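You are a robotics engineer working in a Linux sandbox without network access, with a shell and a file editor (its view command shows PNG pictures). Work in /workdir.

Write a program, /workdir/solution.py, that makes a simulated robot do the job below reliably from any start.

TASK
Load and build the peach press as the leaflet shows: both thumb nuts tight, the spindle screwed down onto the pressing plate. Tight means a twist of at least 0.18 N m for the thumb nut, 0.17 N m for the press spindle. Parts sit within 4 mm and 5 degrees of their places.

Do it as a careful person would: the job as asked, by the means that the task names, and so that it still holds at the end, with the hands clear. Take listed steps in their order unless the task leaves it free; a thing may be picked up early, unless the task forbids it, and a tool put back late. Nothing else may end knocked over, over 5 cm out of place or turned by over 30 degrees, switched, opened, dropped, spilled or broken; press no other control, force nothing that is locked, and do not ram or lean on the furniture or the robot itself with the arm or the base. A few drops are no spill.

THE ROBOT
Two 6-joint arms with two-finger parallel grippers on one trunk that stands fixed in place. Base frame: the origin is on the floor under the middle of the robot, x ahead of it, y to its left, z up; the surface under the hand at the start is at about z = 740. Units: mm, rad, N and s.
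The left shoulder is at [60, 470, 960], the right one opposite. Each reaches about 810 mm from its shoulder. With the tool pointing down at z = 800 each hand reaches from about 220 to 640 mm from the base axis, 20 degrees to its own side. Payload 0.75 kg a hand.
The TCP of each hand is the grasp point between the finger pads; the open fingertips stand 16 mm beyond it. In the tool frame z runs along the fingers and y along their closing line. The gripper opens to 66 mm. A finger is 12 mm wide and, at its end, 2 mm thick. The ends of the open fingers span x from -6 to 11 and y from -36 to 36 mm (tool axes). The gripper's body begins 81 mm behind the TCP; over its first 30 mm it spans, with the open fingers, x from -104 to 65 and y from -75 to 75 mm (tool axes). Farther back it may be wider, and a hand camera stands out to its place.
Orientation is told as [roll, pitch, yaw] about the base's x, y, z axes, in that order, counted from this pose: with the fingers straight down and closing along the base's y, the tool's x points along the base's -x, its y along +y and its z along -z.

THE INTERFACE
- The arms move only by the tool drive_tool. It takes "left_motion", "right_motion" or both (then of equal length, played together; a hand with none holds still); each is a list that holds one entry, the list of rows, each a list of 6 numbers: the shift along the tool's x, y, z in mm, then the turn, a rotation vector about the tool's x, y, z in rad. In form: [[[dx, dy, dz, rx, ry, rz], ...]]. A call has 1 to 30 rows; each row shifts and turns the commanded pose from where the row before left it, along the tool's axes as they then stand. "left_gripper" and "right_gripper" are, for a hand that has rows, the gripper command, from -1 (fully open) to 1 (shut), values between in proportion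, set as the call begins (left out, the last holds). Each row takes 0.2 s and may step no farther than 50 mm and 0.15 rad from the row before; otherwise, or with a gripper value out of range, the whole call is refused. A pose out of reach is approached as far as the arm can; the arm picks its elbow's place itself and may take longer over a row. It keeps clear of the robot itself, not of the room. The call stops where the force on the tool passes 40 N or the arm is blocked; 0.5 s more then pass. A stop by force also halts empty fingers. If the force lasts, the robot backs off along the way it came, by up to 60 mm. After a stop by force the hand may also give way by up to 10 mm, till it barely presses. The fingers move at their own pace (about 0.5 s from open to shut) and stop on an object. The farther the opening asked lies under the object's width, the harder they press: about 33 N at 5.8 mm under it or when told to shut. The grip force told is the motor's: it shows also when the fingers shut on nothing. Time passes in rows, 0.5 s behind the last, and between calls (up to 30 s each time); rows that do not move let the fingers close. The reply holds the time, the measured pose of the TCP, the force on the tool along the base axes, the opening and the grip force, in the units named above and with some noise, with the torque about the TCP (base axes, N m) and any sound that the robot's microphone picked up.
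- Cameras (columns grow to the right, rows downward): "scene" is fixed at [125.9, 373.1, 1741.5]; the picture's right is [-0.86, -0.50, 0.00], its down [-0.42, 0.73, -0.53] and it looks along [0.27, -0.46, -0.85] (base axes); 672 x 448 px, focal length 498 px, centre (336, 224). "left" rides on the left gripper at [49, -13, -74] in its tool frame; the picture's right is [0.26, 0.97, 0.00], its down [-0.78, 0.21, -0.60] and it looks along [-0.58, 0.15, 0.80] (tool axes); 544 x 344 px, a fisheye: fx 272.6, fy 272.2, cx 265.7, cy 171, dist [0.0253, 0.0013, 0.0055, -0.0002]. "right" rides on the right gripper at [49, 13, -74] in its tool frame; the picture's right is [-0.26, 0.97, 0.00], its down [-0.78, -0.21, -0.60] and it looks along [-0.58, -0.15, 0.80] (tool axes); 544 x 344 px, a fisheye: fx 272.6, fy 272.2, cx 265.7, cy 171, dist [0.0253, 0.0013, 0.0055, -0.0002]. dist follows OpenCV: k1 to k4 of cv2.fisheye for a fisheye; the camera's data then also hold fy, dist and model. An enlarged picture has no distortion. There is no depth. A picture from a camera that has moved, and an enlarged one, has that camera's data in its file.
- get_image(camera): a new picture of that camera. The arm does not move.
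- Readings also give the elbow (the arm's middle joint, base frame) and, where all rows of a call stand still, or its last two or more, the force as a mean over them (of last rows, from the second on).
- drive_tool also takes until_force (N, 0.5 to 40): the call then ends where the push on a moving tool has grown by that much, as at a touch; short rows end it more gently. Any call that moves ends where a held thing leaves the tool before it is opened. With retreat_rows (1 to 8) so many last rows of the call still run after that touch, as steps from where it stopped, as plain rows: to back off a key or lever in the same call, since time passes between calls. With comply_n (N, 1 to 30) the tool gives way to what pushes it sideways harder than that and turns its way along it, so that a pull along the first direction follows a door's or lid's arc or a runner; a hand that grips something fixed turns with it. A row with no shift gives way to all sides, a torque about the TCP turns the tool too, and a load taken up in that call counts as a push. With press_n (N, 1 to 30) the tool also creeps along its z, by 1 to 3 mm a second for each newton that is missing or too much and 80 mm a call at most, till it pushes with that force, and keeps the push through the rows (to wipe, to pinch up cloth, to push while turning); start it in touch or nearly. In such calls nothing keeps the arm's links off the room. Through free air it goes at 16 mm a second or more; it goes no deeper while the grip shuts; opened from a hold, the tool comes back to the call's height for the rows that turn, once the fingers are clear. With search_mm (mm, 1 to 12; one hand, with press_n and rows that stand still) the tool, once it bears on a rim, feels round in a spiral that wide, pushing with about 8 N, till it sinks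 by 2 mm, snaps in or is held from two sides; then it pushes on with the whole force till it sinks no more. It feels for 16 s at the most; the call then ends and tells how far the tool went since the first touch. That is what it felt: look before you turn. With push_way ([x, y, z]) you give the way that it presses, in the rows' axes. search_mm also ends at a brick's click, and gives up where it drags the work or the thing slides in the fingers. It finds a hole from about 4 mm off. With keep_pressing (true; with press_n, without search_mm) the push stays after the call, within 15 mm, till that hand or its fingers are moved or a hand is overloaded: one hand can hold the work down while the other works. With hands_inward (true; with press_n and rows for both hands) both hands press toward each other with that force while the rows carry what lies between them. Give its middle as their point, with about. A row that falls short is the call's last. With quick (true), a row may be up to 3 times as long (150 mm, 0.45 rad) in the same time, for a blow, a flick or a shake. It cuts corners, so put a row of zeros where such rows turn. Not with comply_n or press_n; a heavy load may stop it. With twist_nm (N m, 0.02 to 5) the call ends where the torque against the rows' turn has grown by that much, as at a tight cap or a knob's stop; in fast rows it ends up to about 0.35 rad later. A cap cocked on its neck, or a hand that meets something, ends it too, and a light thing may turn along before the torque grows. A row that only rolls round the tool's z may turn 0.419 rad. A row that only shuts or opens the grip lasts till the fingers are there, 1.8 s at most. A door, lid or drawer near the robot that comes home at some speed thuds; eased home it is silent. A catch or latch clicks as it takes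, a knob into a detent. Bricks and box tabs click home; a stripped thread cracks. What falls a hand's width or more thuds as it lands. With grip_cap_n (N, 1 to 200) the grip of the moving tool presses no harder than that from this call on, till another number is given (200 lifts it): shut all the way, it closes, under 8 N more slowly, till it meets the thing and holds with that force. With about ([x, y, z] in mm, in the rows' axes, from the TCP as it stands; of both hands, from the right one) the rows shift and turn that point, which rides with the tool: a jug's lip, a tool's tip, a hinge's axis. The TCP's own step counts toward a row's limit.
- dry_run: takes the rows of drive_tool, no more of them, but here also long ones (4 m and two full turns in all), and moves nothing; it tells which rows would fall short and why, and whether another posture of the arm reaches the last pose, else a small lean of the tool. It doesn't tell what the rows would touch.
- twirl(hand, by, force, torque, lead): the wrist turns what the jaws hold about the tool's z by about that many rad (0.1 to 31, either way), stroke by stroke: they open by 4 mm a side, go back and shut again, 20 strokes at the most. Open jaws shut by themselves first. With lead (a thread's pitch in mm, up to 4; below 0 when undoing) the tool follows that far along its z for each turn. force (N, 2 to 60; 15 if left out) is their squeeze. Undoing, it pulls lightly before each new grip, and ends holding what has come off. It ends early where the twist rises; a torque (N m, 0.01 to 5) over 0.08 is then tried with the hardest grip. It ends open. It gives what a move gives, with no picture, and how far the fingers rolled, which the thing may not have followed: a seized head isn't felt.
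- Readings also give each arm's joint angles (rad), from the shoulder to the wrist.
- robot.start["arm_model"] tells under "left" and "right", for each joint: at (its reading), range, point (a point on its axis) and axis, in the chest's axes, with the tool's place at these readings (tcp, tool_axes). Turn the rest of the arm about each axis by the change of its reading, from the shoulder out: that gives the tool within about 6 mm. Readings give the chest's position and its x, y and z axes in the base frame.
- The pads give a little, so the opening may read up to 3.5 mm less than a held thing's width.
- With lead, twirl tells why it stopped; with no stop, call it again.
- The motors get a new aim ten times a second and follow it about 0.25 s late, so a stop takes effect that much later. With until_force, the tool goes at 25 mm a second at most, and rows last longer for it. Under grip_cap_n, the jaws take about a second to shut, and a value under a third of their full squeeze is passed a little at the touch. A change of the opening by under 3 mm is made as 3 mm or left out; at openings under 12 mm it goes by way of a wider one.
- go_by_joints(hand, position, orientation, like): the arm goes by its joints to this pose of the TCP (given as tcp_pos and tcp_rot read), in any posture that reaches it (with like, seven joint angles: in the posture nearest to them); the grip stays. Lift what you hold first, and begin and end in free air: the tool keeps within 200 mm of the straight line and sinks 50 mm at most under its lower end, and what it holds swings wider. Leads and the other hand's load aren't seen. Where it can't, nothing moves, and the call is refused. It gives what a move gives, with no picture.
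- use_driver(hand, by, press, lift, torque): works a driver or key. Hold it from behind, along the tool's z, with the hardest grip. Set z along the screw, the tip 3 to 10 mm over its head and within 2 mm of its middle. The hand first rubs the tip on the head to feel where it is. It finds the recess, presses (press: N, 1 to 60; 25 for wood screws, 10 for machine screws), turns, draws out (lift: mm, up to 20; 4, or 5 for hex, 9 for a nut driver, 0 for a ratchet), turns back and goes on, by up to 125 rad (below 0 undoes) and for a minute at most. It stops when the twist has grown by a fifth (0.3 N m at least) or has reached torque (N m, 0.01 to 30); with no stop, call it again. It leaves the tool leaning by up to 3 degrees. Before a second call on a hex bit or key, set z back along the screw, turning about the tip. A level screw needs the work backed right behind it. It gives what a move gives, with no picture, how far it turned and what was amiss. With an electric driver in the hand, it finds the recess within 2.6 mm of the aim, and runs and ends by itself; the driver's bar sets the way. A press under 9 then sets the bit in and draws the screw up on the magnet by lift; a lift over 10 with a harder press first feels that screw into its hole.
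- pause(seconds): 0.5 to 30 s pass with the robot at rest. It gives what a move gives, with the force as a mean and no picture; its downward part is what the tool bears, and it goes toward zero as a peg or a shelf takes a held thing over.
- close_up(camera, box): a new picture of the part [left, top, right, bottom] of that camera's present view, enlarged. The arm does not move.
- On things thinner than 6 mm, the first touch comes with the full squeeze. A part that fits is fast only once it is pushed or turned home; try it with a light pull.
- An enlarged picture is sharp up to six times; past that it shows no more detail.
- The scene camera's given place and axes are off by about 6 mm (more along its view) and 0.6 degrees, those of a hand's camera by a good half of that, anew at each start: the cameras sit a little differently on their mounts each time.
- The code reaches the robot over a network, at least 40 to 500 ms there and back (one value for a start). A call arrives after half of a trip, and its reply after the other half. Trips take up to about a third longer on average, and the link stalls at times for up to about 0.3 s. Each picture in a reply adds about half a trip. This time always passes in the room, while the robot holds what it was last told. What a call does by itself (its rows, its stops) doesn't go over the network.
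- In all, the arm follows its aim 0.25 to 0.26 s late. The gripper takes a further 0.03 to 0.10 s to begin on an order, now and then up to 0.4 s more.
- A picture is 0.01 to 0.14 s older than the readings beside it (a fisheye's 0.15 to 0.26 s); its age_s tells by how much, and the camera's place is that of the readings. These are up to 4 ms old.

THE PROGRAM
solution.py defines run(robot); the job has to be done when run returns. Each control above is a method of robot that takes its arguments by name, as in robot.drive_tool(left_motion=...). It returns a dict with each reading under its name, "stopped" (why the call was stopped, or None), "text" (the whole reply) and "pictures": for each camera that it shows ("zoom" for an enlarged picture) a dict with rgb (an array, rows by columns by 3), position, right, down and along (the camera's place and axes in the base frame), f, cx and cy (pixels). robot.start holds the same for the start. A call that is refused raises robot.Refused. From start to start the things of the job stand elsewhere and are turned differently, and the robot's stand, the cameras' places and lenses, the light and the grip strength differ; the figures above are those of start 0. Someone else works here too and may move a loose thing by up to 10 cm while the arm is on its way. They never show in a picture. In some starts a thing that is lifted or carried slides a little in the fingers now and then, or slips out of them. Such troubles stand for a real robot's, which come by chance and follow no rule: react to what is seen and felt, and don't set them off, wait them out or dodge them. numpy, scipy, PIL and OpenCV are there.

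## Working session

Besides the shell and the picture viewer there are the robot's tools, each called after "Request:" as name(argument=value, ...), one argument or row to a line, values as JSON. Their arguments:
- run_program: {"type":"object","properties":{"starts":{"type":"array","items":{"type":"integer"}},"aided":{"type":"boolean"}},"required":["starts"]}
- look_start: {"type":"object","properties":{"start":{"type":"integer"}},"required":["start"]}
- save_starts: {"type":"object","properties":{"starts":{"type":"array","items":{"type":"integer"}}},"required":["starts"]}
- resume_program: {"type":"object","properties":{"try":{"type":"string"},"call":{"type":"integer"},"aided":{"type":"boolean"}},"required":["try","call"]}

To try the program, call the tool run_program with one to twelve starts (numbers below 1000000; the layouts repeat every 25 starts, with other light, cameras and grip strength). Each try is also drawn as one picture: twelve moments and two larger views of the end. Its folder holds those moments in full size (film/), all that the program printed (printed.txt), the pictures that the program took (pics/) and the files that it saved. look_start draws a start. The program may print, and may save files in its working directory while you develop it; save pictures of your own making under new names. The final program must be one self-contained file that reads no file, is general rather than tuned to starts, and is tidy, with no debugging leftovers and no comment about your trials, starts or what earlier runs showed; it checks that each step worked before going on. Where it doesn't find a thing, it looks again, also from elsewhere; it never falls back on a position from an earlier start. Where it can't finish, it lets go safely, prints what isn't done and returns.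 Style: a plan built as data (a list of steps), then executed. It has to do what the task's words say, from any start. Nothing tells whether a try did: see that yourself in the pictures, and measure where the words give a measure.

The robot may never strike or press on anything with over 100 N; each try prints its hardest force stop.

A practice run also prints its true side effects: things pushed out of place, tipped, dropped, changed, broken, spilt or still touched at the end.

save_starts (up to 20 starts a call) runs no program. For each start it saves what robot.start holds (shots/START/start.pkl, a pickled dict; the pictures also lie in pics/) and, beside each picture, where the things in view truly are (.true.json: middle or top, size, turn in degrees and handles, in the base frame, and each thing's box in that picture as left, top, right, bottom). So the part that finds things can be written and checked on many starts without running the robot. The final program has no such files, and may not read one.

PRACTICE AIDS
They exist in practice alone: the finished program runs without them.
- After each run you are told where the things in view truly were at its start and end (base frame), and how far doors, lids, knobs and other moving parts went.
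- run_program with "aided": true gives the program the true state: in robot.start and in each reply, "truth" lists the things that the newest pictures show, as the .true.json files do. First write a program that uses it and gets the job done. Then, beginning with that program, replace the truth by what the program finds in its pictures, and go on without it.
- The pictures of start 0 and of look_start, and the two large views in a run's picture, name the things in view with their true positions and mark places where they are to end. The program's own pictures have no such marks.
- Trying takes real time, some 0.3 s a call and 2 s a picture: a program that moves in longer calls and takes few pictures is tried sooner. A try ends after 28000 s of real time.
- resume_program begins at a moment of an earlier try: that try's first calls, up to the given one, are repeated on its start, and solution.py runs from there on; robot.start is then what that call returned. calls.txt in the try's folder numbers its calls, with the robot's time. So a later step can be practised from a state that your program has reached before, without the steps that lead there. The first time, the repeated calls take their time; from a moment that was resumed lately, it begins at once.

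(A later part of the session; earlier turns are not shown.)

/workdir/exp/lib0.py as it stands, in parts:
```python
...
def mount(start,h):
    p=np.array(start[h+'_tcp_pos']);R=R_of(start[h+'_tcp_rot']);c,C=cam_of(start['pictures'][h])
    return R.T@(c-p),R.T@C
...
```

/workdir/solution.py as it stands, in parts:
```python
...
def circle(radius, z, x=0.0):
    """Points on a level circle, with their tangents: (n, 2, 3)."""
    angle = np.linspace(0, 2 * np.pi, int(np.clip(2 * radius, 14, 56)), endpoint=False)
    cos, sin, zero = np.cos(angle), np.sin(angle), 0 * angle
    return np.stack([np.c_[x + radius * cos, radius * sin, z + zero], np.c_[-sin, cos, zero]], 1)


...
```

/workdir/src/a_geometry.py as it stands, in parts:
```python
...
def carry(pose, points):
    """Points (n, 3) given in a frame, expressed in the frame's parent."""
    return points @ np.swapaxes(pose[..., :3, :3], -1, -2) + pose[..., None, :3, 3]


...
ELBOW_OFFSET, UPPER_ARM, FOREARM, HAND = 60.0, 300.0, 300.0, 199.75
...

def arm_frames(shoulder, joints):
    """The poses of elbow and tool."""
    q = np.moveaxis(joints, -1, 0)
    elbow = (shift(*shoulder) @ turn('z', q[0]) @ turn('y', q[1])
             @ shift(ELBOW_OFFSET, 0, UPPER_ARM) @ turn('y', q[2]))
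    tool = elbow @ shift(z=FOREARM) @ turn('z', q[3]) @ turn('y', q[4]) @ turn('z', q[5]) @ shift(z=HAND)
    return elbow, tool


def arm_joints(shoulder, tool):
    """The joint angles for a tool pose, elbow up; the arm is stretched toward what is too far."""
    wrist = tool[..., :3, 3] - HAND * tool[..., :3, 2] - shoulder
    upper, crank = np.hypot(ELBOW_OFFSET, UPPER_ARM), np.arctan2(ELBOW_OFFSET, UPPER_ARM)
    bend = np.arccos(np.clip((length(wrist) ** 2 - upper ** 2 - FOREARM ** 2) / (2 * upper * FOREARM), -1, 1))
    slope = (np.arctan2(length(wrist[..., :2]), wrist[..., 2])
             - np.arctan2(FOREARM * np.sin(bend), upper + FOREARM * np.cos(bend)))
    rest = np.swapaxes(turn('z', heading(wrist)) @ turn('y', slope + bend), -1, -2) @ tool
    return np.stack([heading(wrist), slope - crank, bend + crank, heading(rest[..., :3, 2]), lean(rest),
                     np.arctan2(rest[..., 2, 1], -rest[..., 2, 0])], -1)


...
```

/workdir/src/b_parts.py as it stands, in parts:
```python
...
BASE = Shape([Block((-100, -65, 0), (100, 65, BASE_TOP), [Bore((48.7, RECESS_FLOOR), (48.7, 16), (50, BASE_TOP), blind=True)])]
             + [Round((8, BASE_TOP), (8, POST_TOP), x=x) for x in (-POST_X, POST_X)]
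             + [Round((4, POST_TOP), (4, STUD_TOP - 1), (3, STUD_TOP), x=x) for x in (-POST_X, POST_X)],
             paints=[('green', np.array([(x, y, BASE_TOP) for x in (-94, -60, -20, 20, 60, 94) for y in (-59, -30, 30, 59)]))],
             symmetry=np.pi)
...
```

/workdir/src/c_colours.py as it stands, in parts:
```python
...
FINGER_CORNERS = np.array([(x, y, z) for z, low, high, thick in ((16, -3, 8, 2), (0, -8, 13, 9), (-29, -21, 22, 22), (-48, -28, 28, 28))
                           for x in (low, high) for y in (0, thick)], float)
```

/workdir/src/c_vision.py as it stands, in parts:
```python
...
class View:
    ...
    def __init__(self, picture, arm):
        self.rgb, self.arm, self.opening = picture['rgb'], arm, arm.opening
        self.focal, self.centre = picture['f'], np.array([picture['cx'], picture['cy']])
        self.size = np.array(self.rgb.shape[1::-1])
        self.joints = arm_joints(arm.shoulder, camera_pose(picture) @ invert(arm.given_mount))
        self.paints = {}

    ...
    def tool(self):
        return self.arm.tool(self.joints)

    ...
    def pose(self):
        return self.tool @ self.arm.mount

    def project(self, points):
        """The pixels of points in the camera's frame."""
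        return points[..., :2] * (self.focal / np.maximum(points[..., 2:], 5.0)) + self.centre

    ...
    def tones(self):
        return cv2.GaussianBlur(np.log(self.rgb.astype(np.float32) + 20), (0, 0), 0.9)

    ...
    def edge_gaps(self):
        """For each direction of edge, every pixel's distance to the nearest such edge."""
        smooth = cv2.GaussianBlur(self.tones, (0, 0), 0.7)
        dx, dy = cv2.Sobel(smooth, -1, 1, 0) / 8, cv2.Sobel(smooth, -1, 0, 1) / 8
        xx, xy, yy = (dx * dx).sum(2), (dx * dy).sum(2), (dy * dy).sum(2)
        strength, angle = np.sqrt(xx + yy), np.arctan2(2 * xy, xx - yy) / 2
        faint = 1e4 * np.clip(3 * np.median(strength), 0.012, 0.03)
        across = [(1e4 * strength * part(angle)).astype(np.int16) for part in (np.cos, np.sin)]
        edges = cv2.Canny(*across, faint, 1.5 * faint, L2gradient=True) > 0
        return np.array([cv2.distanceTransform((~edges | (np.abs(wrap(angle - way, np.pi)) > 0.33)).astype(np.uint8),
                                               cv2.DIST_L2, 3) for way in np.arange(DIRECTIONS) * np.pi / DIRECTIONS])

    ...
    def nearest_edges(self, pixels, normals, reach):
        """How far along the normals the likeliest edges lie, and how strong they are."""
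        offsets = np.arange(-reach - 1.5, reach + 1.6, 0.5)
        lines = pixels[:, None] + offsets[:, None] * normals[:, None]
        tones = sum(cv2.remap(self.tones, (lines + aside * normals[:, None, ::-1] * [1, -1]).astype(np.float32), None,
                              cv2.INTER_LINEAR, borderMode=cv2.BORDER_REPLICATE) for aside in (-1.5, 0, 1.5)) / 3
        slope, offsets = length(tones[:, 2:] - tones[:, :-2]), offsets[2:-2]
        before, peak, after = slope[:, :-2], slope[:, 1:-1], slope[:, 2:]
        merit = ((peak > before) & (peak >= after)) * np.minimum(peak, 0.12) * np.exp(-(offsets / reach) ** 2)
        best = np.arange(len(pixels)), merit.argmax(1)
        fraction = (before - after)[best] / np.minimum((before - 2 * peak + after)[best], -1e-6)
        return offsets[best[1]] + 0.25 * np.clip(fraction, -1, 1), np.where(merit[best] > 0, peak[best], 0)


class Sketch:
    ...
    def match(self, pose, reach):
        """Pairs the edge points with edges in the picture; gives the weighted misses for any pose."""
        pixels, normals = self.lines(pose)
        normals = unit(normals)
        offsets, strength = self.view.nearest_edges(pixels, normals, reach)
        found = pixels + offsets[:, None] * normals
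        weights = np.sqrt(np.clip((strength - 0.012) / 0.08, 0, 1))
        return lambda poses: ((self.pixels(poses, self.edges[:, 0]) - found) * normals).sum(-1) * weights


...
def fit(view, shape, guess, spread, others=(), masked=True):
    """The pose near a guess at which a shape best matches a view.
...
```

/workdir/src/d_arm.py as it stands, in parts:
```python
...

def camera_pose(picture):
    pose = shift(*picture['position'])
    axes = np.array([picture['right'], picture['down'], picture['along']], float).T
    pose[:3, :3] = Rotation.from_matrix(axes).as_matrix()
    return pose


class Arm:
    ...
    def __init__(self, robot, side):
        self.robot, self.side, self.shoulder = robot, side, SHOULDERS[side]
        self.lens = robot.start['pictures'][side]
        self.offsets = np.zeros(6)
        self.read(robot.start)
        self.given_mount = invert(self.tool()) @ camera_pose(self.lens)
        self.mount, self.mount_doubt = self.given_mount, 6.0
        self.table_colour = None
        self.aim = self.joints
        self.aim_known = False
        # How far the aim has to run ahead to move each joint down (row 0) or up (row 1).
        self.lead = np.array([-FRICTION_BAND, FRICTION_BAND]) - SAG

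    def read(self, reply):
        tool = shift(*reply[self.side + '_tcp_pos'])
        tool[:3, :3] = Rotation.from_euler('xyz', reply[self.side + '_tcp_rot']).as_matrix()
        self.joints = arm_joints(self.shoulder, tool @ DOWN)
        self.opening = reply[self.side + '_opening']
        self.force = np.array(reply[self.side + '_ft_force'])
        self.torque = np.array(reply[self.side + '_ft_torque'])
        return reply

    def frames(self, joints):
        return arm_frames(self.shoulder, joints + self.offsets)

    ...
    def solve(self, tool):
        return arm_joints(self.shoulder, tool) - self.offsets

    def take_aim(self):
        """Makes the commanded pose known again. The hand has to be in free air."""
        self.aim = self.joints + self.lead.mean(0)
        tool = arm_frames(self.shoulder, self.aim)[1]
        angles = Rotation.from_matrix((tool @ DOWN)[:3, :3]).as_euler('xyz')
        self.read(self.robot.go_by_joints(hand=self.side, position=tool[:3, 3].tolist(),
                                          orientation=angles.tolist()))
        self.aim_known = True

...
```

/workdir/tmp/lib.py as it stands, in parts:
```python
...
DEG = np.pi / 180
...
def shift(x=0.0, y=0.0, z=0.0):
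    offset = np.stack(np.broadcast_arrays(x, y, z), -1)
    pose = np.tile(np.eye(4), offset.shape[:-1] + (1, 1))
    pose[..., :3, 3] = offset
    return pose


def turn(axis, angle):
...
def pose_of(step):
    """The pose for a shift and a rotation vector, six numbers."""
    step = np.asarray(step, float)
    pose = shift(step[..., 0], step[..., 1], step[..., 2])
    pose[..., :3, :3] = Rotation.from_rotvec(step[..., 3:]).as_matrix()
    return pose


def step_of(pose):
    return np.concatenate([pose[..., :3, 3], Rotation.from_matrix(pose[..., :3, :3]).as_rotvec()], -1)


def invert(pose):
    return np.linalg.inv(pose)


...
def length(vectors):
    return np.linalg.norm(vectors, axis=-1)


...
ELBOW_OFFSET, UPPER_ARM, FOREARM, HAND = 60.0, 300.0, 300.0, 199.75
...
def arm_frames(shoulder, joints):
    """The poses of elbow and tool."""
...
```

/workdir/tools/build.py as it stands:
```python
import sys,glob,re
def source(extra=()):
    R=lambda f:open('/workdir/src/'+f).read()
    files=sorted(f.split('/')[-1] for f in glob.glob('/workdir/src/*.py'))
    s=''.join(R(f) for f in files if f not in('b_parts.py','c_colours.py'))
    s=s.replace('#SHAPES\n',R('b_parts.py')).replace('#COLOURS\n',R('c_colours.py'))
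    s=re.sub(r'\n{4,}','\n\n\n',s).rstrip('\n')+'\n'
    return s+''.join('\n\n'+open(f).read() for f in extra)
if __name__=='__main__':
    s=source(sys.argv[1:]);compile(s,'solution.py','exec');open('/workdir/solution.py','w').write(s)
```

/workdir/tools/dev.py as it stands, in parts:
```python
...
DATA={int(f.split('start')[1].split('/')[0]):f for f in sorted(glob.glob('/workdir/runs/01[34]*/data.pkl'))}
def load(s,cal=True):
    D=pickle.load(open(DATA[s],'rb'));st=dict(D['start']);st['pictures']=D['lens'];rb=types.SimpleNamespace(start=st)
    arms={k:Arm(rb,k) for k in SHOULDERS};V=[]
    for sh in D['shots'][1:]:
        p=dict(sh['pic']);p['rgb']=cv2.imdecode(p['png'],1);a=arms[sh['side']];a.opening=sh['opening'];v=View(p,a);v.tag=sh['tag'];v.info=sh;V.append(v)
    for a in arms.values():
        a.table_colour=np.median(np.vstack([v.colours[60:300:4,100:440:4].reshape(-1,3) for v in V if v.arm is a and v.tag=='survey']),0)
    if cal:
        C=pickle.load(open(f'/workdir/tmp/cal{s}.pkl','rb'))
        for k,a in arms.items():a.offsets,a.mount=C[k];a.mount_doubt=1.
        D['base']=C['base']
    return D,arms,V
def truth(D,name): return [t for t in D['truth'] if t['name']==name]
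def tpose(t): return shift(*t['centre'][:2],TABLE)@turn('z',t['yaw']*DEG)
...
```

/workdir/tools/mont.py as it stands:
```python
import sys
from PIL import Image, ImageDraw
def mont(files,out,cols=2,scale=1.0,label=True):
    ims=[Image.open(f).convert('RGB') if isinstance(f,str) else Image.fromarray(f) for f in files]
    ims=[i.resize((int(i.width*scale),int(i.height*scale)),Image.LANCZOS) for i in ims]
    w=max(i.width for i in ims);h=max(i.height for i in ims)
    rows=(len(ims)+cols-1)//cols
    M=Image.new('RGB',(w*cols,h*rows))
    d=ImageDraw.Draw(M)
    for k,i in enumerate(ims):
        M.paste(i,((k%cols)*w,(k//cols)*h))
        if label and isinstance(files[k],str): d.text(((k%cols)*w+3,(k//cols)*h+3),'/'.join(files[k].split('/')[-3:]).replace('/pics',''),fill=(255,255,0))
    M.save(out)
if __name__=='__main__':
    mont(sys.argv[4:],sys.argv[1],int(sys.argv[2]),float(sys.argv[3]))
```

View /workdir/tmp/m.png

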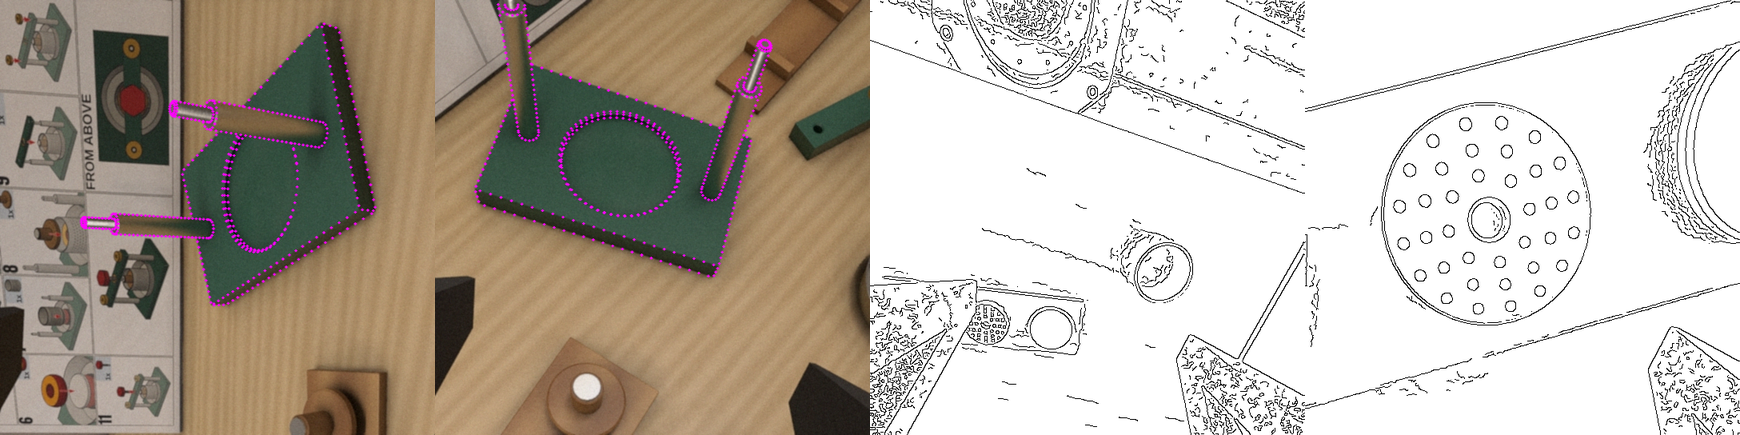

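```bash
cd /workdir && sed -i 's/np.log(self.rgb.astype(np.float32) + 20), (0, 0), 0.9)/np.log(self.rgb.astype(np.float32) + 50), (0, 0), 0.9)/; s/np.clip(3 \* np.median(strength), 0.012, 0.03)/np.clip(3 * np.median(strength), 0.008, 0.02)/; s/np.minimum(peak, 0.12)/np.minimum(peak, 0.09)/; s/(strength - 0.012) \/ 0.08/(strength - 0.008) \/ 0.06/' src/c_vision.py && cat > tmp/t2.py <<'E'
exec(open('/workdir/tools/dev.py').read())
for s in map(int,sys.argv[1:]):
    D,arms,V=load(s,False);G=tpose(truth(D,'press base')[0]);M=[]
    for v in V:
        if v.tag!='base' and v.info.get('name')!='press base':continue
        d=length(v.pose[:3,3]-G[:3,3]);f=fit(v,BASE,G,[d*.05]*3+[.05]*3);M.append((v.arm.side,v.joints,invert(v.pose)@f.pose,f.edges,v.tag))
    pickle.dump(M,open(f'/workdir/tmp/sight{s}.pkl','wb'))
E
(OMP_NUM_THREADS=1 python3 tmp/t2.py 0 3 4 6 10 12 & OMP_NUM_THREADS=1 python3 tmp/t2.py 13 14 16 17 18; wait)
cat > tmp/t3.py <<'E'
exec(open('/workdir/tools/dev.py').read())
for s in sorted(DATA):
    D,arms,V=load(s,False);G=tpose(truth(D,'press base')[0]);M=pickle.load(open(f'/workdir/tmp/sight{s}.pkl','rb'))
    sig=np.array([.5]*3+[.12*DEG]*3);prior=np.array([1.5*DEG]*6+[3.5]*3+[.35*DEG]*3)
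    def res(x,tag='base'):
        B=G@shift(x[24],x[25])@turn('z',x[26]/100);o=[]
        for i,(k,a) in enumerate(arms.items()):
            p=x[12*i:12*i+12]*prior;a.offsets=p[:6];a.mount=shift(*p[6:9])@a.given_mount@pose_of(np.r_[0,0,0,p[9:]])
            m=[m for m in M if m[0]==k and m[3]>.6 and m[4]==tag]
            if m:o.append((step_of(invert(B)@a.tool(np.array([u[1] for u in m]))@a.mount@np.array([u[2] for u in m]))/sig).ravel())
        return np.r_[np.concatenate(o+[[]]),x[:24]]
    r=least_squares(res,np.zeros(27),loss='soft_l1',f_scale=2);e=res(r.x)[:-24].reshape(-1,6);c=res(r.x,'close')[:-24].reshape(-1,6)
    print(s,'minq %.2f'%min(m[3] for m in M),'rms',np.sqrt((e**2).mean(0))*[.5,.5,.5,.12,.12,.12],'base',r.x[24:],'close',(c[:,:3]*.5).ravel())
    for i in(0,1):print('     ',r.x[12*i:12*i+6]*1.5,r.x[12*i+6:12*i+9]*3.5,r.x[12*i+9:12*i+12]*.35)
    C={k:(a.offsets,a.mount) for k,a in arms.items()};C['base']=G@shift(*r.x[24:26])@turn('z',r.x[26]/100);pickle.dump(C,open(f'/workdir/tmp/cal{s}.pkl','wb'))
E
python3 tmp/t3.py
```

```text
0 minq 0.76 rms [0.3  0.38 0.57 0.15 0.2  0.13] base [-0.54  0.46  0.95] close [-0.1  -0.81  0.78  0.23 -0.25 -0.34]
      [ 1.59 -0.27 -0.15 -4.1   1.06 -1.59] [ 0.2  -1.96 -0.79] [-0.04  0.05 -0.03]
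      [ 0.75  0.17 -0.08 -1.84  0.12 -1.02] [ 2.96  0.72 -2.54] [-0.1  -0.06 -0.11]
3 minq 0.76 rms [0.5  0.52 0.55 0.16 0.14 0.11] base [2.16 4.19 0.02] close [ 0.17 -0.68 -0.02  0.32 -0.58 -0.72]
      [ 0.89 -0.31  0.41 -2.12 -1.07 -1.91] [ 1.   -1.53  1.79] [-0.1   0.05 -0.06]
      [ 0.56  0.24 -0.18 -1.65 -1.19  0.7 ] [ 0.29 -0.7   3.52] [ 0.12 -0.08 -0.  ]
4 minq 0.77 rms [0.18 0.3  0.2  0.11 0.12 0.07] base [-0.47 -6.68  0.84] close [-0.03 -0.34 -0.1   0.29  0.24 -0.72]
      [ 0.87  0.23  0.26 -0.29  0.99  0.29] [ 3.78 -0.46 -7.85] [-0.16  0.13  0.11]
      [ 0.91  0.13 -0.08 -0.26 -1.56 -1.42] [-0.69 -1.22 -3.26] [-0.08 -0.27 -0.28]
6 minq 0.77 rms [0.25 0.19 0.34 0.11 0.07 0.05] base [-0.75  1.25  0.01] close [ 0.24 -0.22  0.09 -0.07 -0.49  0.07]
      [-0.24 -0.1   0.35  0.52 -0.27  0.26] [-3.22 -2.56  2.19] [-0.27  0.01  0.06]
      [-1.    0.08 -0.06  2.16  0.93 -0.93] [-1.87 -1.94 -1.81] [ 0.05  0.03 -0.02]
10 minq 0.78 rms [0.34 0.54 0.37 0.1  0.15 0.09] base [ 7.08 -8.86  0.96] close [-1.54 -0.53 -0.58 -0.21  0.3  -0.25]
      [-1.17  0.23  0.37  3.96  2.76  2.92] [ 4.42 -1.06 -4.32] [ 0.11 -0.1   0.07]
      [-0.28 -0.13  0.22  1.96  2.13  0.96] [-2.56  2.27  2.66] [0.01 0.   0.04]
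12 minq 0.79 rms [0.51 0.4  0.52 0.12 0.15 0.14] base [-0.75 -2.34 -0.49] close [ 0.51  0.87 -0.74  0.05  0.39 -0.58]
      [-1.3   0.49  0.14  4.43 -0.5  -2.2 ] [3.39 1.59 0.1 ] [-0.09 -0.02 -0.17]
      [-0.62  0.14 -0.16  2.36 -0.24  1.13] [-1.6  -0.65  0.02] [-0.19  0.13  0.17]
13 minq 0.73 rms [0.38 0.74 0.52 0.21 0.2  0.11] base [4.77 0.27 0.22] close [ 1.29  0.33  0.37  0.57 -0.35 -1.16]
      [ 0.03  0.2   0.01 -0.27  1.55 -0.93] [ 0.32 -3.54 -1.03] [-0.16 -0.21 -0.19]
      [ 0.25  0.22 -0.01 -0.45  1.24 -2.62] [-1.62  0.94 -1.45] [-0.    0.43  0.13]
14 minq 0.75 rms [0.38 0.32 0.91 0.21 0.18 0.12] base [ 0.31  5.57 -0.45] close [ 0.2  -0.28 -0.11  0.93  0.41 -0.88]
      [-0.08  0.45 -0.58 -0.51 -0.97 -0.43] [-3.67  2.2   5.87] [0.05 0.1  0.03]
      [ 2.07  0.76 -0.79 -6.5  -0.75  0.95] [-0.4   3.52  1.07] [-0.17  0.03  0.05]
16 minq 0.75 rms [0.37 0.51 0.41 0.14 0.11 0.14] base [-7.64 -2.4  -1.58] close [-0.03  0.49 -0.87 -0.9  -0.41  0.47]
      [ 0.05  0.17 -0.22 -2.47 -1.67 -1.1 ] [-2.92 -2.09  5.18] [-0.12  0.22  0.11]
      [-0.63 -0.    0.28 -1.    1.43 -0.16] [-0.25 -1.61  3.12] [ 0.22 -0.05 -0.03]
17 minq 0.73 rms [0.67 0.46 1.09 0.1  0.19 0.08] base [ 6.85 -8.46  2.05] close [ 0.35 -0.23 -0.28 -0.75 -0.48 -0.14]
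      [ 0.79  0.22 -0.01  0.7   0.5  -0.52] [ 1.44 -0.63 -5.49] [0.01 0.06 0.01]
      [ 0.59  0.61 -0.62  0.64 -2.72 -0.98] [-0.35  1.98  0.49] [-0.53 -0.19 -0.23]
18 minq 0.72 rms [0.92 1.26 0.61 0.21 0.23 0.15] base [-3.54 -0.26  0.  ] close [-0.32  0.51  0.1 ]
      [-1.07  0.77 -0.83  3.62  0.32  0.99] [-2.7   2.36  2.79] [-0.33 -0.02  0.04]
      [-0.83  0.13 -0.18  2.65 -0.86 -5.2 ] [ 0.82  1.79 -1.76] [-0.01 -0.09 -0.28]
```

```bash
cd /workdir && cat > tmp/t4.py <<'E'
exec(open('/workdir/tools/dev.py').read())
sets=[]
for s in sorted(DATA):
    D,arms,V=load(s,False);G=tpose(truth(D,'press base')[0]);M=pickle.load(open(f'/workdir/tmp/sight{s}.pkl','rb'))
    for k,a in arms.items():
        m=[m for m in M if m[0]==k];sets.append((s,a,G,np.array([u[1] for u in m]),np.array([u[2] for u in m])))
sig=np.array([.5]*3+[.12*DEG]*3)
groups=dict(rootT=np.array([5.,5,5]),rootR=np.array([1,1.])*DEG,gain=np.array([.02]*6),links=np.array([3.,3,3,3]),sag=np.array([1,1,1,1.])*DEG,tipR=np.array([3,3.])*DEG,sin=np.array([1.]*12)*DEG,tipW=np.array([3,3,3.])*DEG,tipWT=np.array([4,4,4.]))
def model(a,Q,p,e):
    z=lambda n:e.get(n,np.zeros(len(groups[n])))
    el,tool=arm_frames(a.shoulder,Q);W=tool[:,:3,3]-HAND*tool[:,:3,2];u=turn('z',Q[:,0])[:,:3,0];g=z('sag')
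    f4=(el@turn('z',Q[:,3]))[:,:3,1];tq=np.cross(tool[:,:3,2],[0,0,-1.]);r=((W-a.shoulder)*u).sum(1)/500;r2=((W-el[:,:3,3])*u).sum(1)/300
    q=Q+p[:6]+z('gain')*(Q-Q.mean(0))+np.c_[0*r,g[0]*r,g[1]*r2,g[2]*(tq*el[:,:3,2]).sum(1),g[3]*(tq*f4).sum(1),0*r]+np.sin(Q)*z('sin')[:6]+np.cos(Q)*z('sin')[6:];q=q.T;L=z('links')
    T=shift(*(a.shoulder+z('rootT')))@pose_of(np.r_[0,0,0,z('rootR'),0])@turn('z',q[0])@turn('y',q[1])@shift(60,L[0],300+L[1])@turn('y',q[2])@shift(L[3],0,300+L[2])@turn('z',q[3])@turn('y',q[4])@turn('z',q[5])@shift(z=HAND)@pose_of(np.r_[0,0,0,z('tipR'),0])
    T[:,:3,:3]=pose_of(np.r_[0,0,0,z('tipW')])[:3,:3]@T[:,:3,:3];T[:,:3,3]+=z('tipWT')
    return T@shift(*p[6:9])@a.given_mount@pose_of(np.r_[0,0,0,p[9:12]])
for use in [[]]+[[g] for g in groups]+[['rootT','rootR']]:
    tot=0;E=[];X=[]
    for s,a,G,Q,S in sets:
        prior=np.concatenate([[2*DEG]*6,[3.5]*3,[.35*DEG]*3,[.3,.3,.3*DEG]]+[groups[g] for g in use])
        def res(x):
            p=x*prior;e={};i=15
            for g in use:e[g]=p[i:i+len(groups[g])];i+=len(groups[g])
            B=G@shift(p[12],p[13])@turn('z',p[14]);return np.r_[(step_of(invert(B)@model(a,Q,p,e)@S)/sig).ravel(),x]
        r=least_squares(res,np.zeros(len(prior)),max_nfev=8);tot+=2*r.cost+np.linalg.slogdet(r.jac.T@r.jac)[1];E.append(r.fun[:-len(prior)].reshape(-1,6));X.append(r.x*prior/np.where(prior<.1,DEG,1))
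    print(use,'evidence %.0f'%tot,np.sqrt((np.vstack(E)**2).mean(0))*[.5,.5,.5,.12,.12,.12],'\n    mean',np.mean(X,0),'\n    std ',np.std(X,0))
E
python3 tmp/t4.py
```

```text
[] evidence 4773 [0.63 0.72 0.77 0.19 0.18 0.11] 
    mean [ 0.04  0.19 -0.05  0.07  0.04 -0.57 -0.09 -0.1  -0.24 -0.09  0.   -0.02  0.01 -0.27  0.05] 
    std  [0.97 0.26 0.28 2.59 1.35 1.64 2.39 2.   2.85 0.16 0.15 0.13 0.9  1.02 0.52]
['rootT'] evidence 3430 [0.46 0.51 0.49 0.14 0.16 0.09] 
    mean [ 0.    0.15 -0.12  0.07  0.11 -0.57 -0.05 -0.11 -0.67 -0.08  0.   -0.02  0.   -0.    0.02  0.24  0.02 -1.17] 
    std  [0.84 0.24 0.33 2.59 1.31 1.62 2.32 1.9  3.33 0.17 0.15 0.12 0.01 0.02 0.17 5.2  2.12 1.53]
['rootR'] evidence 4197 [0.56 0.64 0.66 0.16 0.13 0.09] 
    mean [ 0.04 -0.14 -0.08  0.06  0.12 -0.56 -0.12 -0.05  0.06 -0.09 -0.   -0.02  0.04 -0.28  0.06  0.01  0.2 ] 
    std  [0.99 0.33 0.25 2.58 1.29 1.65 2.37 2.03 2.81 0.17 0.14 0.13 0.82 0.95 0.46 0.34 0.31]
['gain'] evidence 4172 [0.46 0.51 0.49 0.16 0.14 0.1 ] 
    mean [ 0.03  0.07 -0.03  0.07  0.13 -0.58 -0.14 -0.03  0.59 -0.08 -0.   -0.02  0.02 -0.17  0.07  0.01 -0.   -0.02 -0.19 -0.03 -0.01] 
    std  [0.99 0.5  0.46 2.6  1.36 1.6  2.33 2.04 3.28 0.19 0.14 0.12 0.41 0.51 0.53 0.27 0.4  0.29 0.22 0.22 0.01]
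['links'] evidence 3581 [0.42 0.48 0.54 0.14 0.15 0.09] 
    mean [ 0.06  0.18 -0.12  0.08  0.09 -0.58 -0.07 -0.13 -0.7  -0.09  0.   -0.02  0.03 -0.04  0.09 -0.4  -0.37 -0.06  0.64] 
    std  [0.94 0.25 0.35 2.6  1.31 1.62 2.29 1.94 4.07 0.16 0.14 0.12 0.08 0.11 0.49 1.34 2.32 2.02 1.4 ]
['sag'] evidence 3891 [0.52 0.56 0.48 0.16 0.14 0.1 ] 
    mean [ 0.04  0.04 -0.1   0.07  0.11 -0.58 -0.1  -0.03  0.54 -0.08  0.   -0.02  0.03 -0.19  0.07  0.04  0.06  0.22  0.05] 
    std  [0.98 0.75 0.61 2.6  1.39 1.61 2.35 2.02 2.85 0.18 0.14 0.12 0.51 0.58 0.53 0.47 0.48 0.26 0.16]
['tipR'] evidence 4950 [0.63 0.72 0.77 0.19 0.18 0.11] 
    mean [ 0.04  0.19 -0.05  0.07  0.04 -0.57 -0.18 -0.1  -0.32 -0.    0.01 -0.01  0.01 -0.27  0.06  0.   -0.07] 
    std  [0.97 0.26 0.28 2.59 1.35 1.64 2.38 1.95 2.89 0.03 0.04 0.04 0.9  1.02 0.52 0.2  0.15]
['sin'] evidence 4334 [0.41 0.45 0.42 0.15 0.13 0.09] 
    mean [ 0.16  0.01 -0.04  0.04  0.19 -0.59 -0.13 -0.01  0.67 -0.08  0.   -0.02  0.03 -0.15  0.07  0.14  0.03  0.02 -0.21 -0.05 -0.02 -0.07  0.03  0.03  0.04  0.02 -0.03] 
    std  [0.96 0.78 0.52 2.49 1.24 1.59 2.34 2.05 3.3  0.2  0.14 0.12 0.37 0.47 0.53 0.43 0.42 0.29 0.26 0.54 0.07 0.24 0.41 0.31 0.28 0.31 0.04]
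['tipW'] evidence 4608 [0.61 0.67 0.63 0.16 0.15 0.1 ] 
    mean [ 0.02  0.12 -0.07  0.11  0.03 -0.49 -0.14 -0.05  0.35 -0.09  0.   -0.02 -0.02 -0.27  0.1  -0.06  0.07  0.12] 
    std  [1.   0.25 0.29 2.55 1.32 1.68 2.34 2.03 3.02 0.16 0.14 0.12 0.85 0.95 0.46 0.33 0.42 0.3 ]
['tipWT'] evidence 3420 [0.46 0.51 0.49 0.14 0.16 0.09] 
    mean [ 0.01  0.15 -0.12  0.07  0.11 -0.57 -0.05 -0.11 -0.66 -0.08  0.   -0.02  0.   -0.01  0.03  0.17 -0.03 -1.15] 
    std  [0.84 0.24 0.33 2.59 1.31 1.62 2.32 1.9  3.31 0.17 0.14 0.12 0.02 0.02 0.22 4.72 2.06 1.52]
['rootT', 'rootR'] evidence 3089 [0.41 0.48 0.39 0.09 0.08 0.09] 
    mean [ 0.01 -0.13 -0.11  0.07  0.14 -0.55 -0.13 -0.05  0.04 -0.08 -0.   -0.02  0.   -0.    0.02  0.12  0.   -0.27  0.01  0.19] 
    std  [0.89 0.35 0.32 2.58 1.3  1.64 2.29 1.97 3.28 0.17 0.14 0.12 0.01 0.02 0.15 5.01 1.93 1.01 0.35 0.31]
```

```bash
cd /workdir && sed -e "s/^for use in .*/for use in [['rootT','rootR']]+[['rootT','rootR',g] for g in ('gain','links','sag')]:/" -e "s/^    print(use,'evidence/    if len(use)==2: [print(t[0],t[1].side[0],x[:6],x[15:]) for t,x in zip(sets,X)]\n    print(use,'evidence/" tmp/t4.py > tmp/t5.py && python3 tmp/t5.py | grep -v '^    '
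```

```text
0 l [ 1.48 -0.45 -0.31 -4.    1.13 -1.11] [ 2.2   2.68  1.2  -0.05  0.63]
0 r [ 0.55 -0.06 -0.39 -1.81  0.44 -0.76] [-0.02  0.93 -1.17 -0.23  0.18]
3 l [ 0.94 -0.56  0.28 -2.09 -0.94 -1.61] [-4.08  0.92 -0.51  0.08  0.44]
3 r [ 0.81 -0.06 -0.32 -1.64 -0.99  0.91] [-2.4  -0.16 -0.76 -0.24  0.17]
4 l [ 0.29  0.17  0.28 -0.31  0.96  0.06] [ 4.25 -2.33  1.32  0.17 -0.1 ]
4 r [ 0.31 -0.28 -0.23 -0.3  -1.36 -1.62] [-3.78 -2.43 -0.5  -0.09  0.46]
6 l [-0.14 -0.26  0.33  0.57 -0.24  0.39] [ 0.76 -0.01 -0.05  0.    0.23]
6 r [-0.84  0.39 -0.04  2.23  0.84 -0.7 ] [ 2.14 -0.87  0.37  0.1  -0.31]
10 l [-1.22 -0.37  0.31  4.03  2.88  3.08] [11.22 -2.87 -0.18  0.48  0.26]
10 r [-0.96 -0.01  0.29  1.93  2.09  0.97] [ 6.58  0.34 -0.81  0.17 -0.16]
12 l [-1.26 -0.14  0.21  4.36 -0.42 -2.39] [-1.36 -3.13 -0.06  0.56  0.01]
12 r [-0.42  0.24 -0.2   2.39 -0.18  1.14] [ 0.04 -3.16 -1.97  0.13 -0.19]
13 l [ 0.01  0.03 -0.15 -0.33  1.7  -1.  ] [ 5.41  1.9  -1.06  0.12  0.14]
13 r [-0.04 -1.26  0.21 -0.6   1.26 -2.88] [ 2.92  2.94  1.04 -0.69  1.12]
14 l [ 0.1   0.44 -0.55 -0.57 -0.94 -0.38] [-5.82 -0.07 -0.89  0.06 -0.09]
14 r [ 2.2  -0.12 -0.67 -6.47 -0.6   0.79] [-3.19  2.95 -0.26 -0.57  0.39]
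16 l [ 0.79  0.1  -0.26 -2.45 -1.65 -1.07] [-7.46  2.76 -0.3  -0.05  0.13]
16 r [ 0.36 -0.14  0.25 -0.98  1.44  0.08] [ 6.07  0.35  0.41 -0.16  0.05]
17 l [-0.43  0.07 -0.02  0.66  0.55 -0.8 ] [ 3.76  0.86 -0.35  0.27 -0.08]
17 r [-0.11 -0.11 -0.51  0.7  -2.54 -0.73] [-11.01  -0.76  -1.79  -0.56   0.15]
18 l [-1.3  -0.24 -0.6   3.6   0.35  0.69] [-1.11  0.63  2.05  0.81  0.36]
18 r [-0.82 -0.29 -0.23  2.64 -0.74 -5.19] [-2.56 -1.39 -1.67 -0.07  0.34]
['rootT', 'rootR'] evidence 3089 [0.41 0.48 0.39 0.09 0.08 0.09] 
['rootT', 'rootR', 'gain'] evidence 3625 [0.37 0.38 0.37 0.08 0.07 0.08] 
['rootT', 'rootR', 'links'] evidence 3174 [0.34 0.36 0.34 0.09 0.08 0.08] 
['rootT', 'rootR', 'sag'] evidence 3251 [0.38 0.42 0.36 0.08 0.07 0.08] 
```

```bash
cd /workdir && python3 - <<'E'
s=open('tmp/t4.py').read()
s=s.replace("tipWT=np.array([4,4,4.]))","tipWT=np.array([4,4,4.]),lam=np.array([.7,.7]),rootS=np.array([1.5,1.5,1.5]),rootRS=np.array([.35,.35])*DEG,cx=np.array([.2]),cxy=np.array([.2]))")
s=s.replace("T=shift(*(a.shoulder+z('rootT')))@pose_of(np.r_[0,0,0,z('rootR'),0])","T=shift(*(a.shoulder+z('rootT')+z('rootS')+[('cx' in e or 'cxy' in e)*210*p[4],('cxy' in e)*-200*p[3],0]))@pose_of(np.r_[0,0,0,z('rootR')+z('rootRS'),0])")
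s=s.replace("    T[:,:3,:3]=pose_of","    d=tool[:,:3,2]*HAND;T[:,:3,3]-=z('lam')[0]*p[3]*np.cross(el[:,:3,2],d)+z('lam')[1]*p[4]*np.cross(f4,d)\n    T[:,:3,:3]=pose_of")
s=s.replace("for use in [[]]+[[g] for g in groups]+[['rootT','rootR']]:","for use in [['lam'],['lam','rootS','rootRS'],['cx','rootS','rootRS'],['cx','rootS','rootRS','links'],['cx','rootS','rootRS','lam']]:")
open('tmp/t5.py','w').write(s)
E
python3 tmp/t5.py
```

```text
['lam'] evidence 4212 [0.6  0.66 0.73 0.15 0.15 0.13] 
    mean [ 0.03  0.22 -0.08  0.06  0.03 -0.57 -0.11 -0.06 -0.37 -0.08 -0.   -0.02  0.04 -0.13  0.05 -0.13  0.42] 
    std  [0.96 0.37 0.35 2.63 1.5  1.64 2.26 1.92 3.48 0.17 0.15 0.13 0.56 0.55 0.49 0.45 0.54]
['lam', 'rootS', 'rootRS'] evidence 3143 [0.42 0.47 0.39 0.09 0.08 0.08] 
    mean [ 0.04 -0.1  -0.11  0.07  0.13 -0.55 -0.12 -0.04 -0.12 -0.08 -0.   -0.02  0.01 -0.03  0.05  0.04  0.07 -0.06 -0.11 -0.32 -0.01  0.18] 
    std  [0.94 0.32 0.33 2.6  1.32 1.6  2.29 1.97 3.13 0.17 0.14 0.12 0.07 0.1  0.38 0.16 0.24 2.53 2.02 0.84 0.33 0.26]
['cx', 'rootS', 'rootRS'] evidence 2932 [0.41 0.48 0.39 0.09 0.08 0.09] 
    mean [ 0.01 -0.11 -0.1   0.07  0.13 -0.56 -0.13 -0.05 -0.01 -0.08 -0.   -0.02  0.01 -0.02  0.02  0.   -0.18 -0.02 -0.28  0.01  0.17] 
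    std  [0.92 0.31 0.32 2.58 1.31 1.64 2.3  1.97 3.2  0.17 0.14 0.12 0.03 0.06 0.18 0.   0.94 1.33 0.7  0.32 0.28]
['cx', 'rootS', 'rootRS', 'links'] evidence 3042 [0.34 0.38 0.36 0.09 0.08 0.08] 
    mean [ 0.04 -0.13 -0.09  0.08  0.12 -0.54 -0.14 -0.03  0.1  -0.08 -0.   -0.02  0.01 -0.01  0.04  0.   -0.05  0.   -0.13  0.01  0.19 -0.45  0.17 -0.24  0.16] 
    std  [0.89 0.31 0.33 2.6  1.29 1.65 2.27 1.98 2.94 0.17 0.14 0.12 0.02 0.03 0.19 0.   0.57 0.84 0.6  0.33 0.28 1.2  0.6  0.62 0.64]
['cx', 'rootS', 'rootRS', 'lam'] evidence 3008 [0.41 0.47 0.38 0.09 0.08 0.08] 
    mean [ 0.01 -0.09 -0.12  0.07  0.13 -0.56 -0.13 -0.05 -0.12 -0.08 -0.   -0.02  0.01 -0.01  0.02  0.   -0.09  0.05 -0.3  -0.    0.17  0.04 -0.04] 
    std  [0.92 0.31 0.32 2.6  1.31 1.6  2.29 1.96 3.2  0.17 0.14 0.12 0.02 0.05 0.18 0.   0.86 1.18 0.75 0.33 0.26 0.15 0.24]
```

```bash
cd /workdir
python3 - <<'E'
import re
p='/workdir/src/a_geometry.py';s=open(p).read()
s=s.replace('''def arm_frames(shoulder, joints):
    """The poses of elbow and tool."""
    q = np.moveaxis(joints, -1, 0)
    elbow = (shift(*shoulder) @ turn('z', q[0]) @ turn('y', q[1])
             @ shift(ELBOW_OFFSET, 0, UPPER_ARM) @ turn('y', q[2]))''','''def arm_frames(root, joints):
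    """The poses of elbow and tool, for an arm whose shoulder has the pose `root`."""
    q = np.moveaxis(joints, -1, 0)
    elbow = root @ turn('z', q[0]) @ turn('y', q[1]) @ shift(ELBOW_OFFSET, 0, UPPER_ARM) @ turn('y', q[2])''')
s=s.replace("def arm_joints(shoulder, tool):","def arm_joints(root, tool):").replace("    wrist = tool[..., :3, 3] - HAND * tool[..., :3, 2] - shoulder\n","    tool = invert(root) @ tool\n    wrist = tool[..., :3, 3] - HAND * tool[..., :3, 2]\n")
open(p,'w').write(s)
p='/workdir/src/d_arm.py';s=open(p).read()
s=s.replace("        self.offsets = np.zeros(6)\n","        self.root = self.given_root = shift(*self.shoulder)\n        self.offsets = np.zeros(6)\n")
s=s.replace("arm_frames(self.shoulder, joints + self.offsets)","arm_frames(self.root, joints + self.offsets)").replace("arm_joints(self.shoulder, tool) - self","arm_joints(self.root, tool) - self").replace("arm_frames(self.shoulder,","arm_frames(self.given_root,").replace("arm_joints(self.shoulder,","arm_joints(self.given_root,")
s=s.replace('''    def take_aim(self):''','''    def correct(self, errors):
        """Takes on errors of the joints, the shoulder and the camera's mount, in units of ERROR_SIZES."""
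        joints, root, mount = np.reshape(errors, (3, 6)) * ERROR_SIZES
        self.offsets, self.root = joints, self.given_root @ pose_of(root)
        self.mount = shift(*mount[:3]) @ self.given_mount @ pose_of(np.r_[0, 0, 0, mount[3:]])

    def take_aim(self):''')
s=s.replace("\n\n\ndef camera_pose","""
ERROR_SIZES = np.array([np.array([1.2, 0.4, 0.4, 3.0, 1.6, 2.0]) * DEG,
                        [5.0, 2.0, 1.0, 0.4 * DEG, 0.4 * DEG, 0.0],
                        [3.0, 3.0, 3.5, 0.25 * DEG, 0.25 * DEG, 0.25 * DEG]])


def camera_pose""")
open(p,'w').write(s)
p='/workdir/src/c_vision.py';s=open(p).read()
s=s.replace("arm_joints(arm.shoulder,","arm_joints(arm.given_root,");open(p,'w').write(s)
p='/workdir/tools/dev.py';s=open(p).read()
s=s.replace("a.offsets,a.mount=C[k];","a.correct(C[k]);");open(p,'w').write(s)
E
cat > tmp/t3.py <<'E'
exec(open('/workdir/tools/dev.py').read())
for s in sorted(DATA):
    D,arms,V=load(s,False);G=tpose(truth(D,'press base')[0]);M=pickle.load(open(f'/workdir/tmp/sight{s}.pkl','rb'))
    sig=np.array([.4]*3+[.1*DEG]*3)
    def res(x,tag='base'):
        B=G@shift(x[36],x[37])@turn('z',x[38]/100);o=[]
        for i,(k,a) in enumerate(arms.items()):
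            a.correct(x[18*i:18*i+18])
            m=[m for m in M if m[0]==k and m[3]>.6 and m[4]==tag]
            if m:o.append((step_of(invert(B)@a.tool(np.array([u[1] for u in m]))@a.mount@np.array([u[2] for u in m]))/sig).ravel())
        return np.r_[np.concatenate(o+[[]]),x[:36],x[36:]/.4]
    r=least_squares(res,np.zeros(39),loss='soft_l1',f_scale=2);e=res(r.x)[:-39].reshape(-1,6);c=res(r.x,'close')[:-39].reshape(-1,6)
    print(s,'rms',np.sqrt((e**2).mean(0))*[.4,.4,.4,.1,.1,.1],'close',(c[:,:3]*.4).ravel())
    C={k:r.x[18*i:18*i+18] for i,k in enumerate(arms)};C['base']=G@shift(*r.x[36:38])@turn('z',r.x[38]/100);pickle.dump(C,open(f'/workdir/tmp/cal{s}.pkl','wb'))
ims=[]
for s in(3,13):
  D,arms,V=load(s)
  for v in V:
    if v.tag=='fingers' and (s==3 or v.opening<40 or v.arm.side=='left'):
        im=np.uint8(255*(v.rgb/255.)**.5)
        for sd in(1,-1):
            for u,w in v.project(carry(invert(v.arm.mount),FINGER_CORNERS*[1,sd,1]+[0,sd*v.opening/2,0])):cv2.circle(im,(int(u),int(w)),2,(255,0,255),-1)
        ims.append(im)
mont(ims[:6],'tmp/m.png',3,1)
E
python3 tmp/t3.py
```

```text
0 rms [0.28 0.23 0.42 0.06 0.05 0.04] close [ 0.16 -0.46  0.49  0.22 -0.46 -0.2 ]
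3 rms [0.41 0.44 0.33 0.07 0.09 0.06] close [ 0.22 -0.42 -0.27  0.51 -0.47 -0.47]
4 rms [0.18 0.18 0.16 0.06 0.04 0.04] close [-0.03 -0.14  0.15  0.22  0.42 -0.55]
6 rms [0.17 0.13 0.27 0.07 0.04 0.03] close [ 0.22 -0.21  0.02  0.03 -0.2  -0.03]
10 rms [0.3  0.48 0.37 0.05 0.06 0.07] close [-1.61 -0.22 -0.49 -0.27  0.27 -0.26]
12 rms [0.51 0.39 0.35 0.09 0.1  0.13] close [ 0.35  0.83 -0.85  0.11  0.34 -0.62]
13 rms [0.28 0.39 0.41 0.09 0.06 0.08] close [ 1.24  0.58  0.14  0.7  -0.13 -0.65]
14 rms [0.22 0.21 0.22 0.06 0.03 0.05] close [-0.   -0.15  0.01  0.47  0.17 -0.29]
16 rms [0.37 0.5  0.44 0.13 0.09 0.12] close [-0.05  0.37 -0.83 -0.92 -0.4   0.47]
17 rms [0.44 0.42 0.51 0.07 0.07 0.07] close [ 0.21 -0.32 -0.22 -0.57 -0.48  0.25]
18 rms [0.86 1.27 0.58 0.15 0.16 0.15] close [-0.37  0.58  0.2 ]
```

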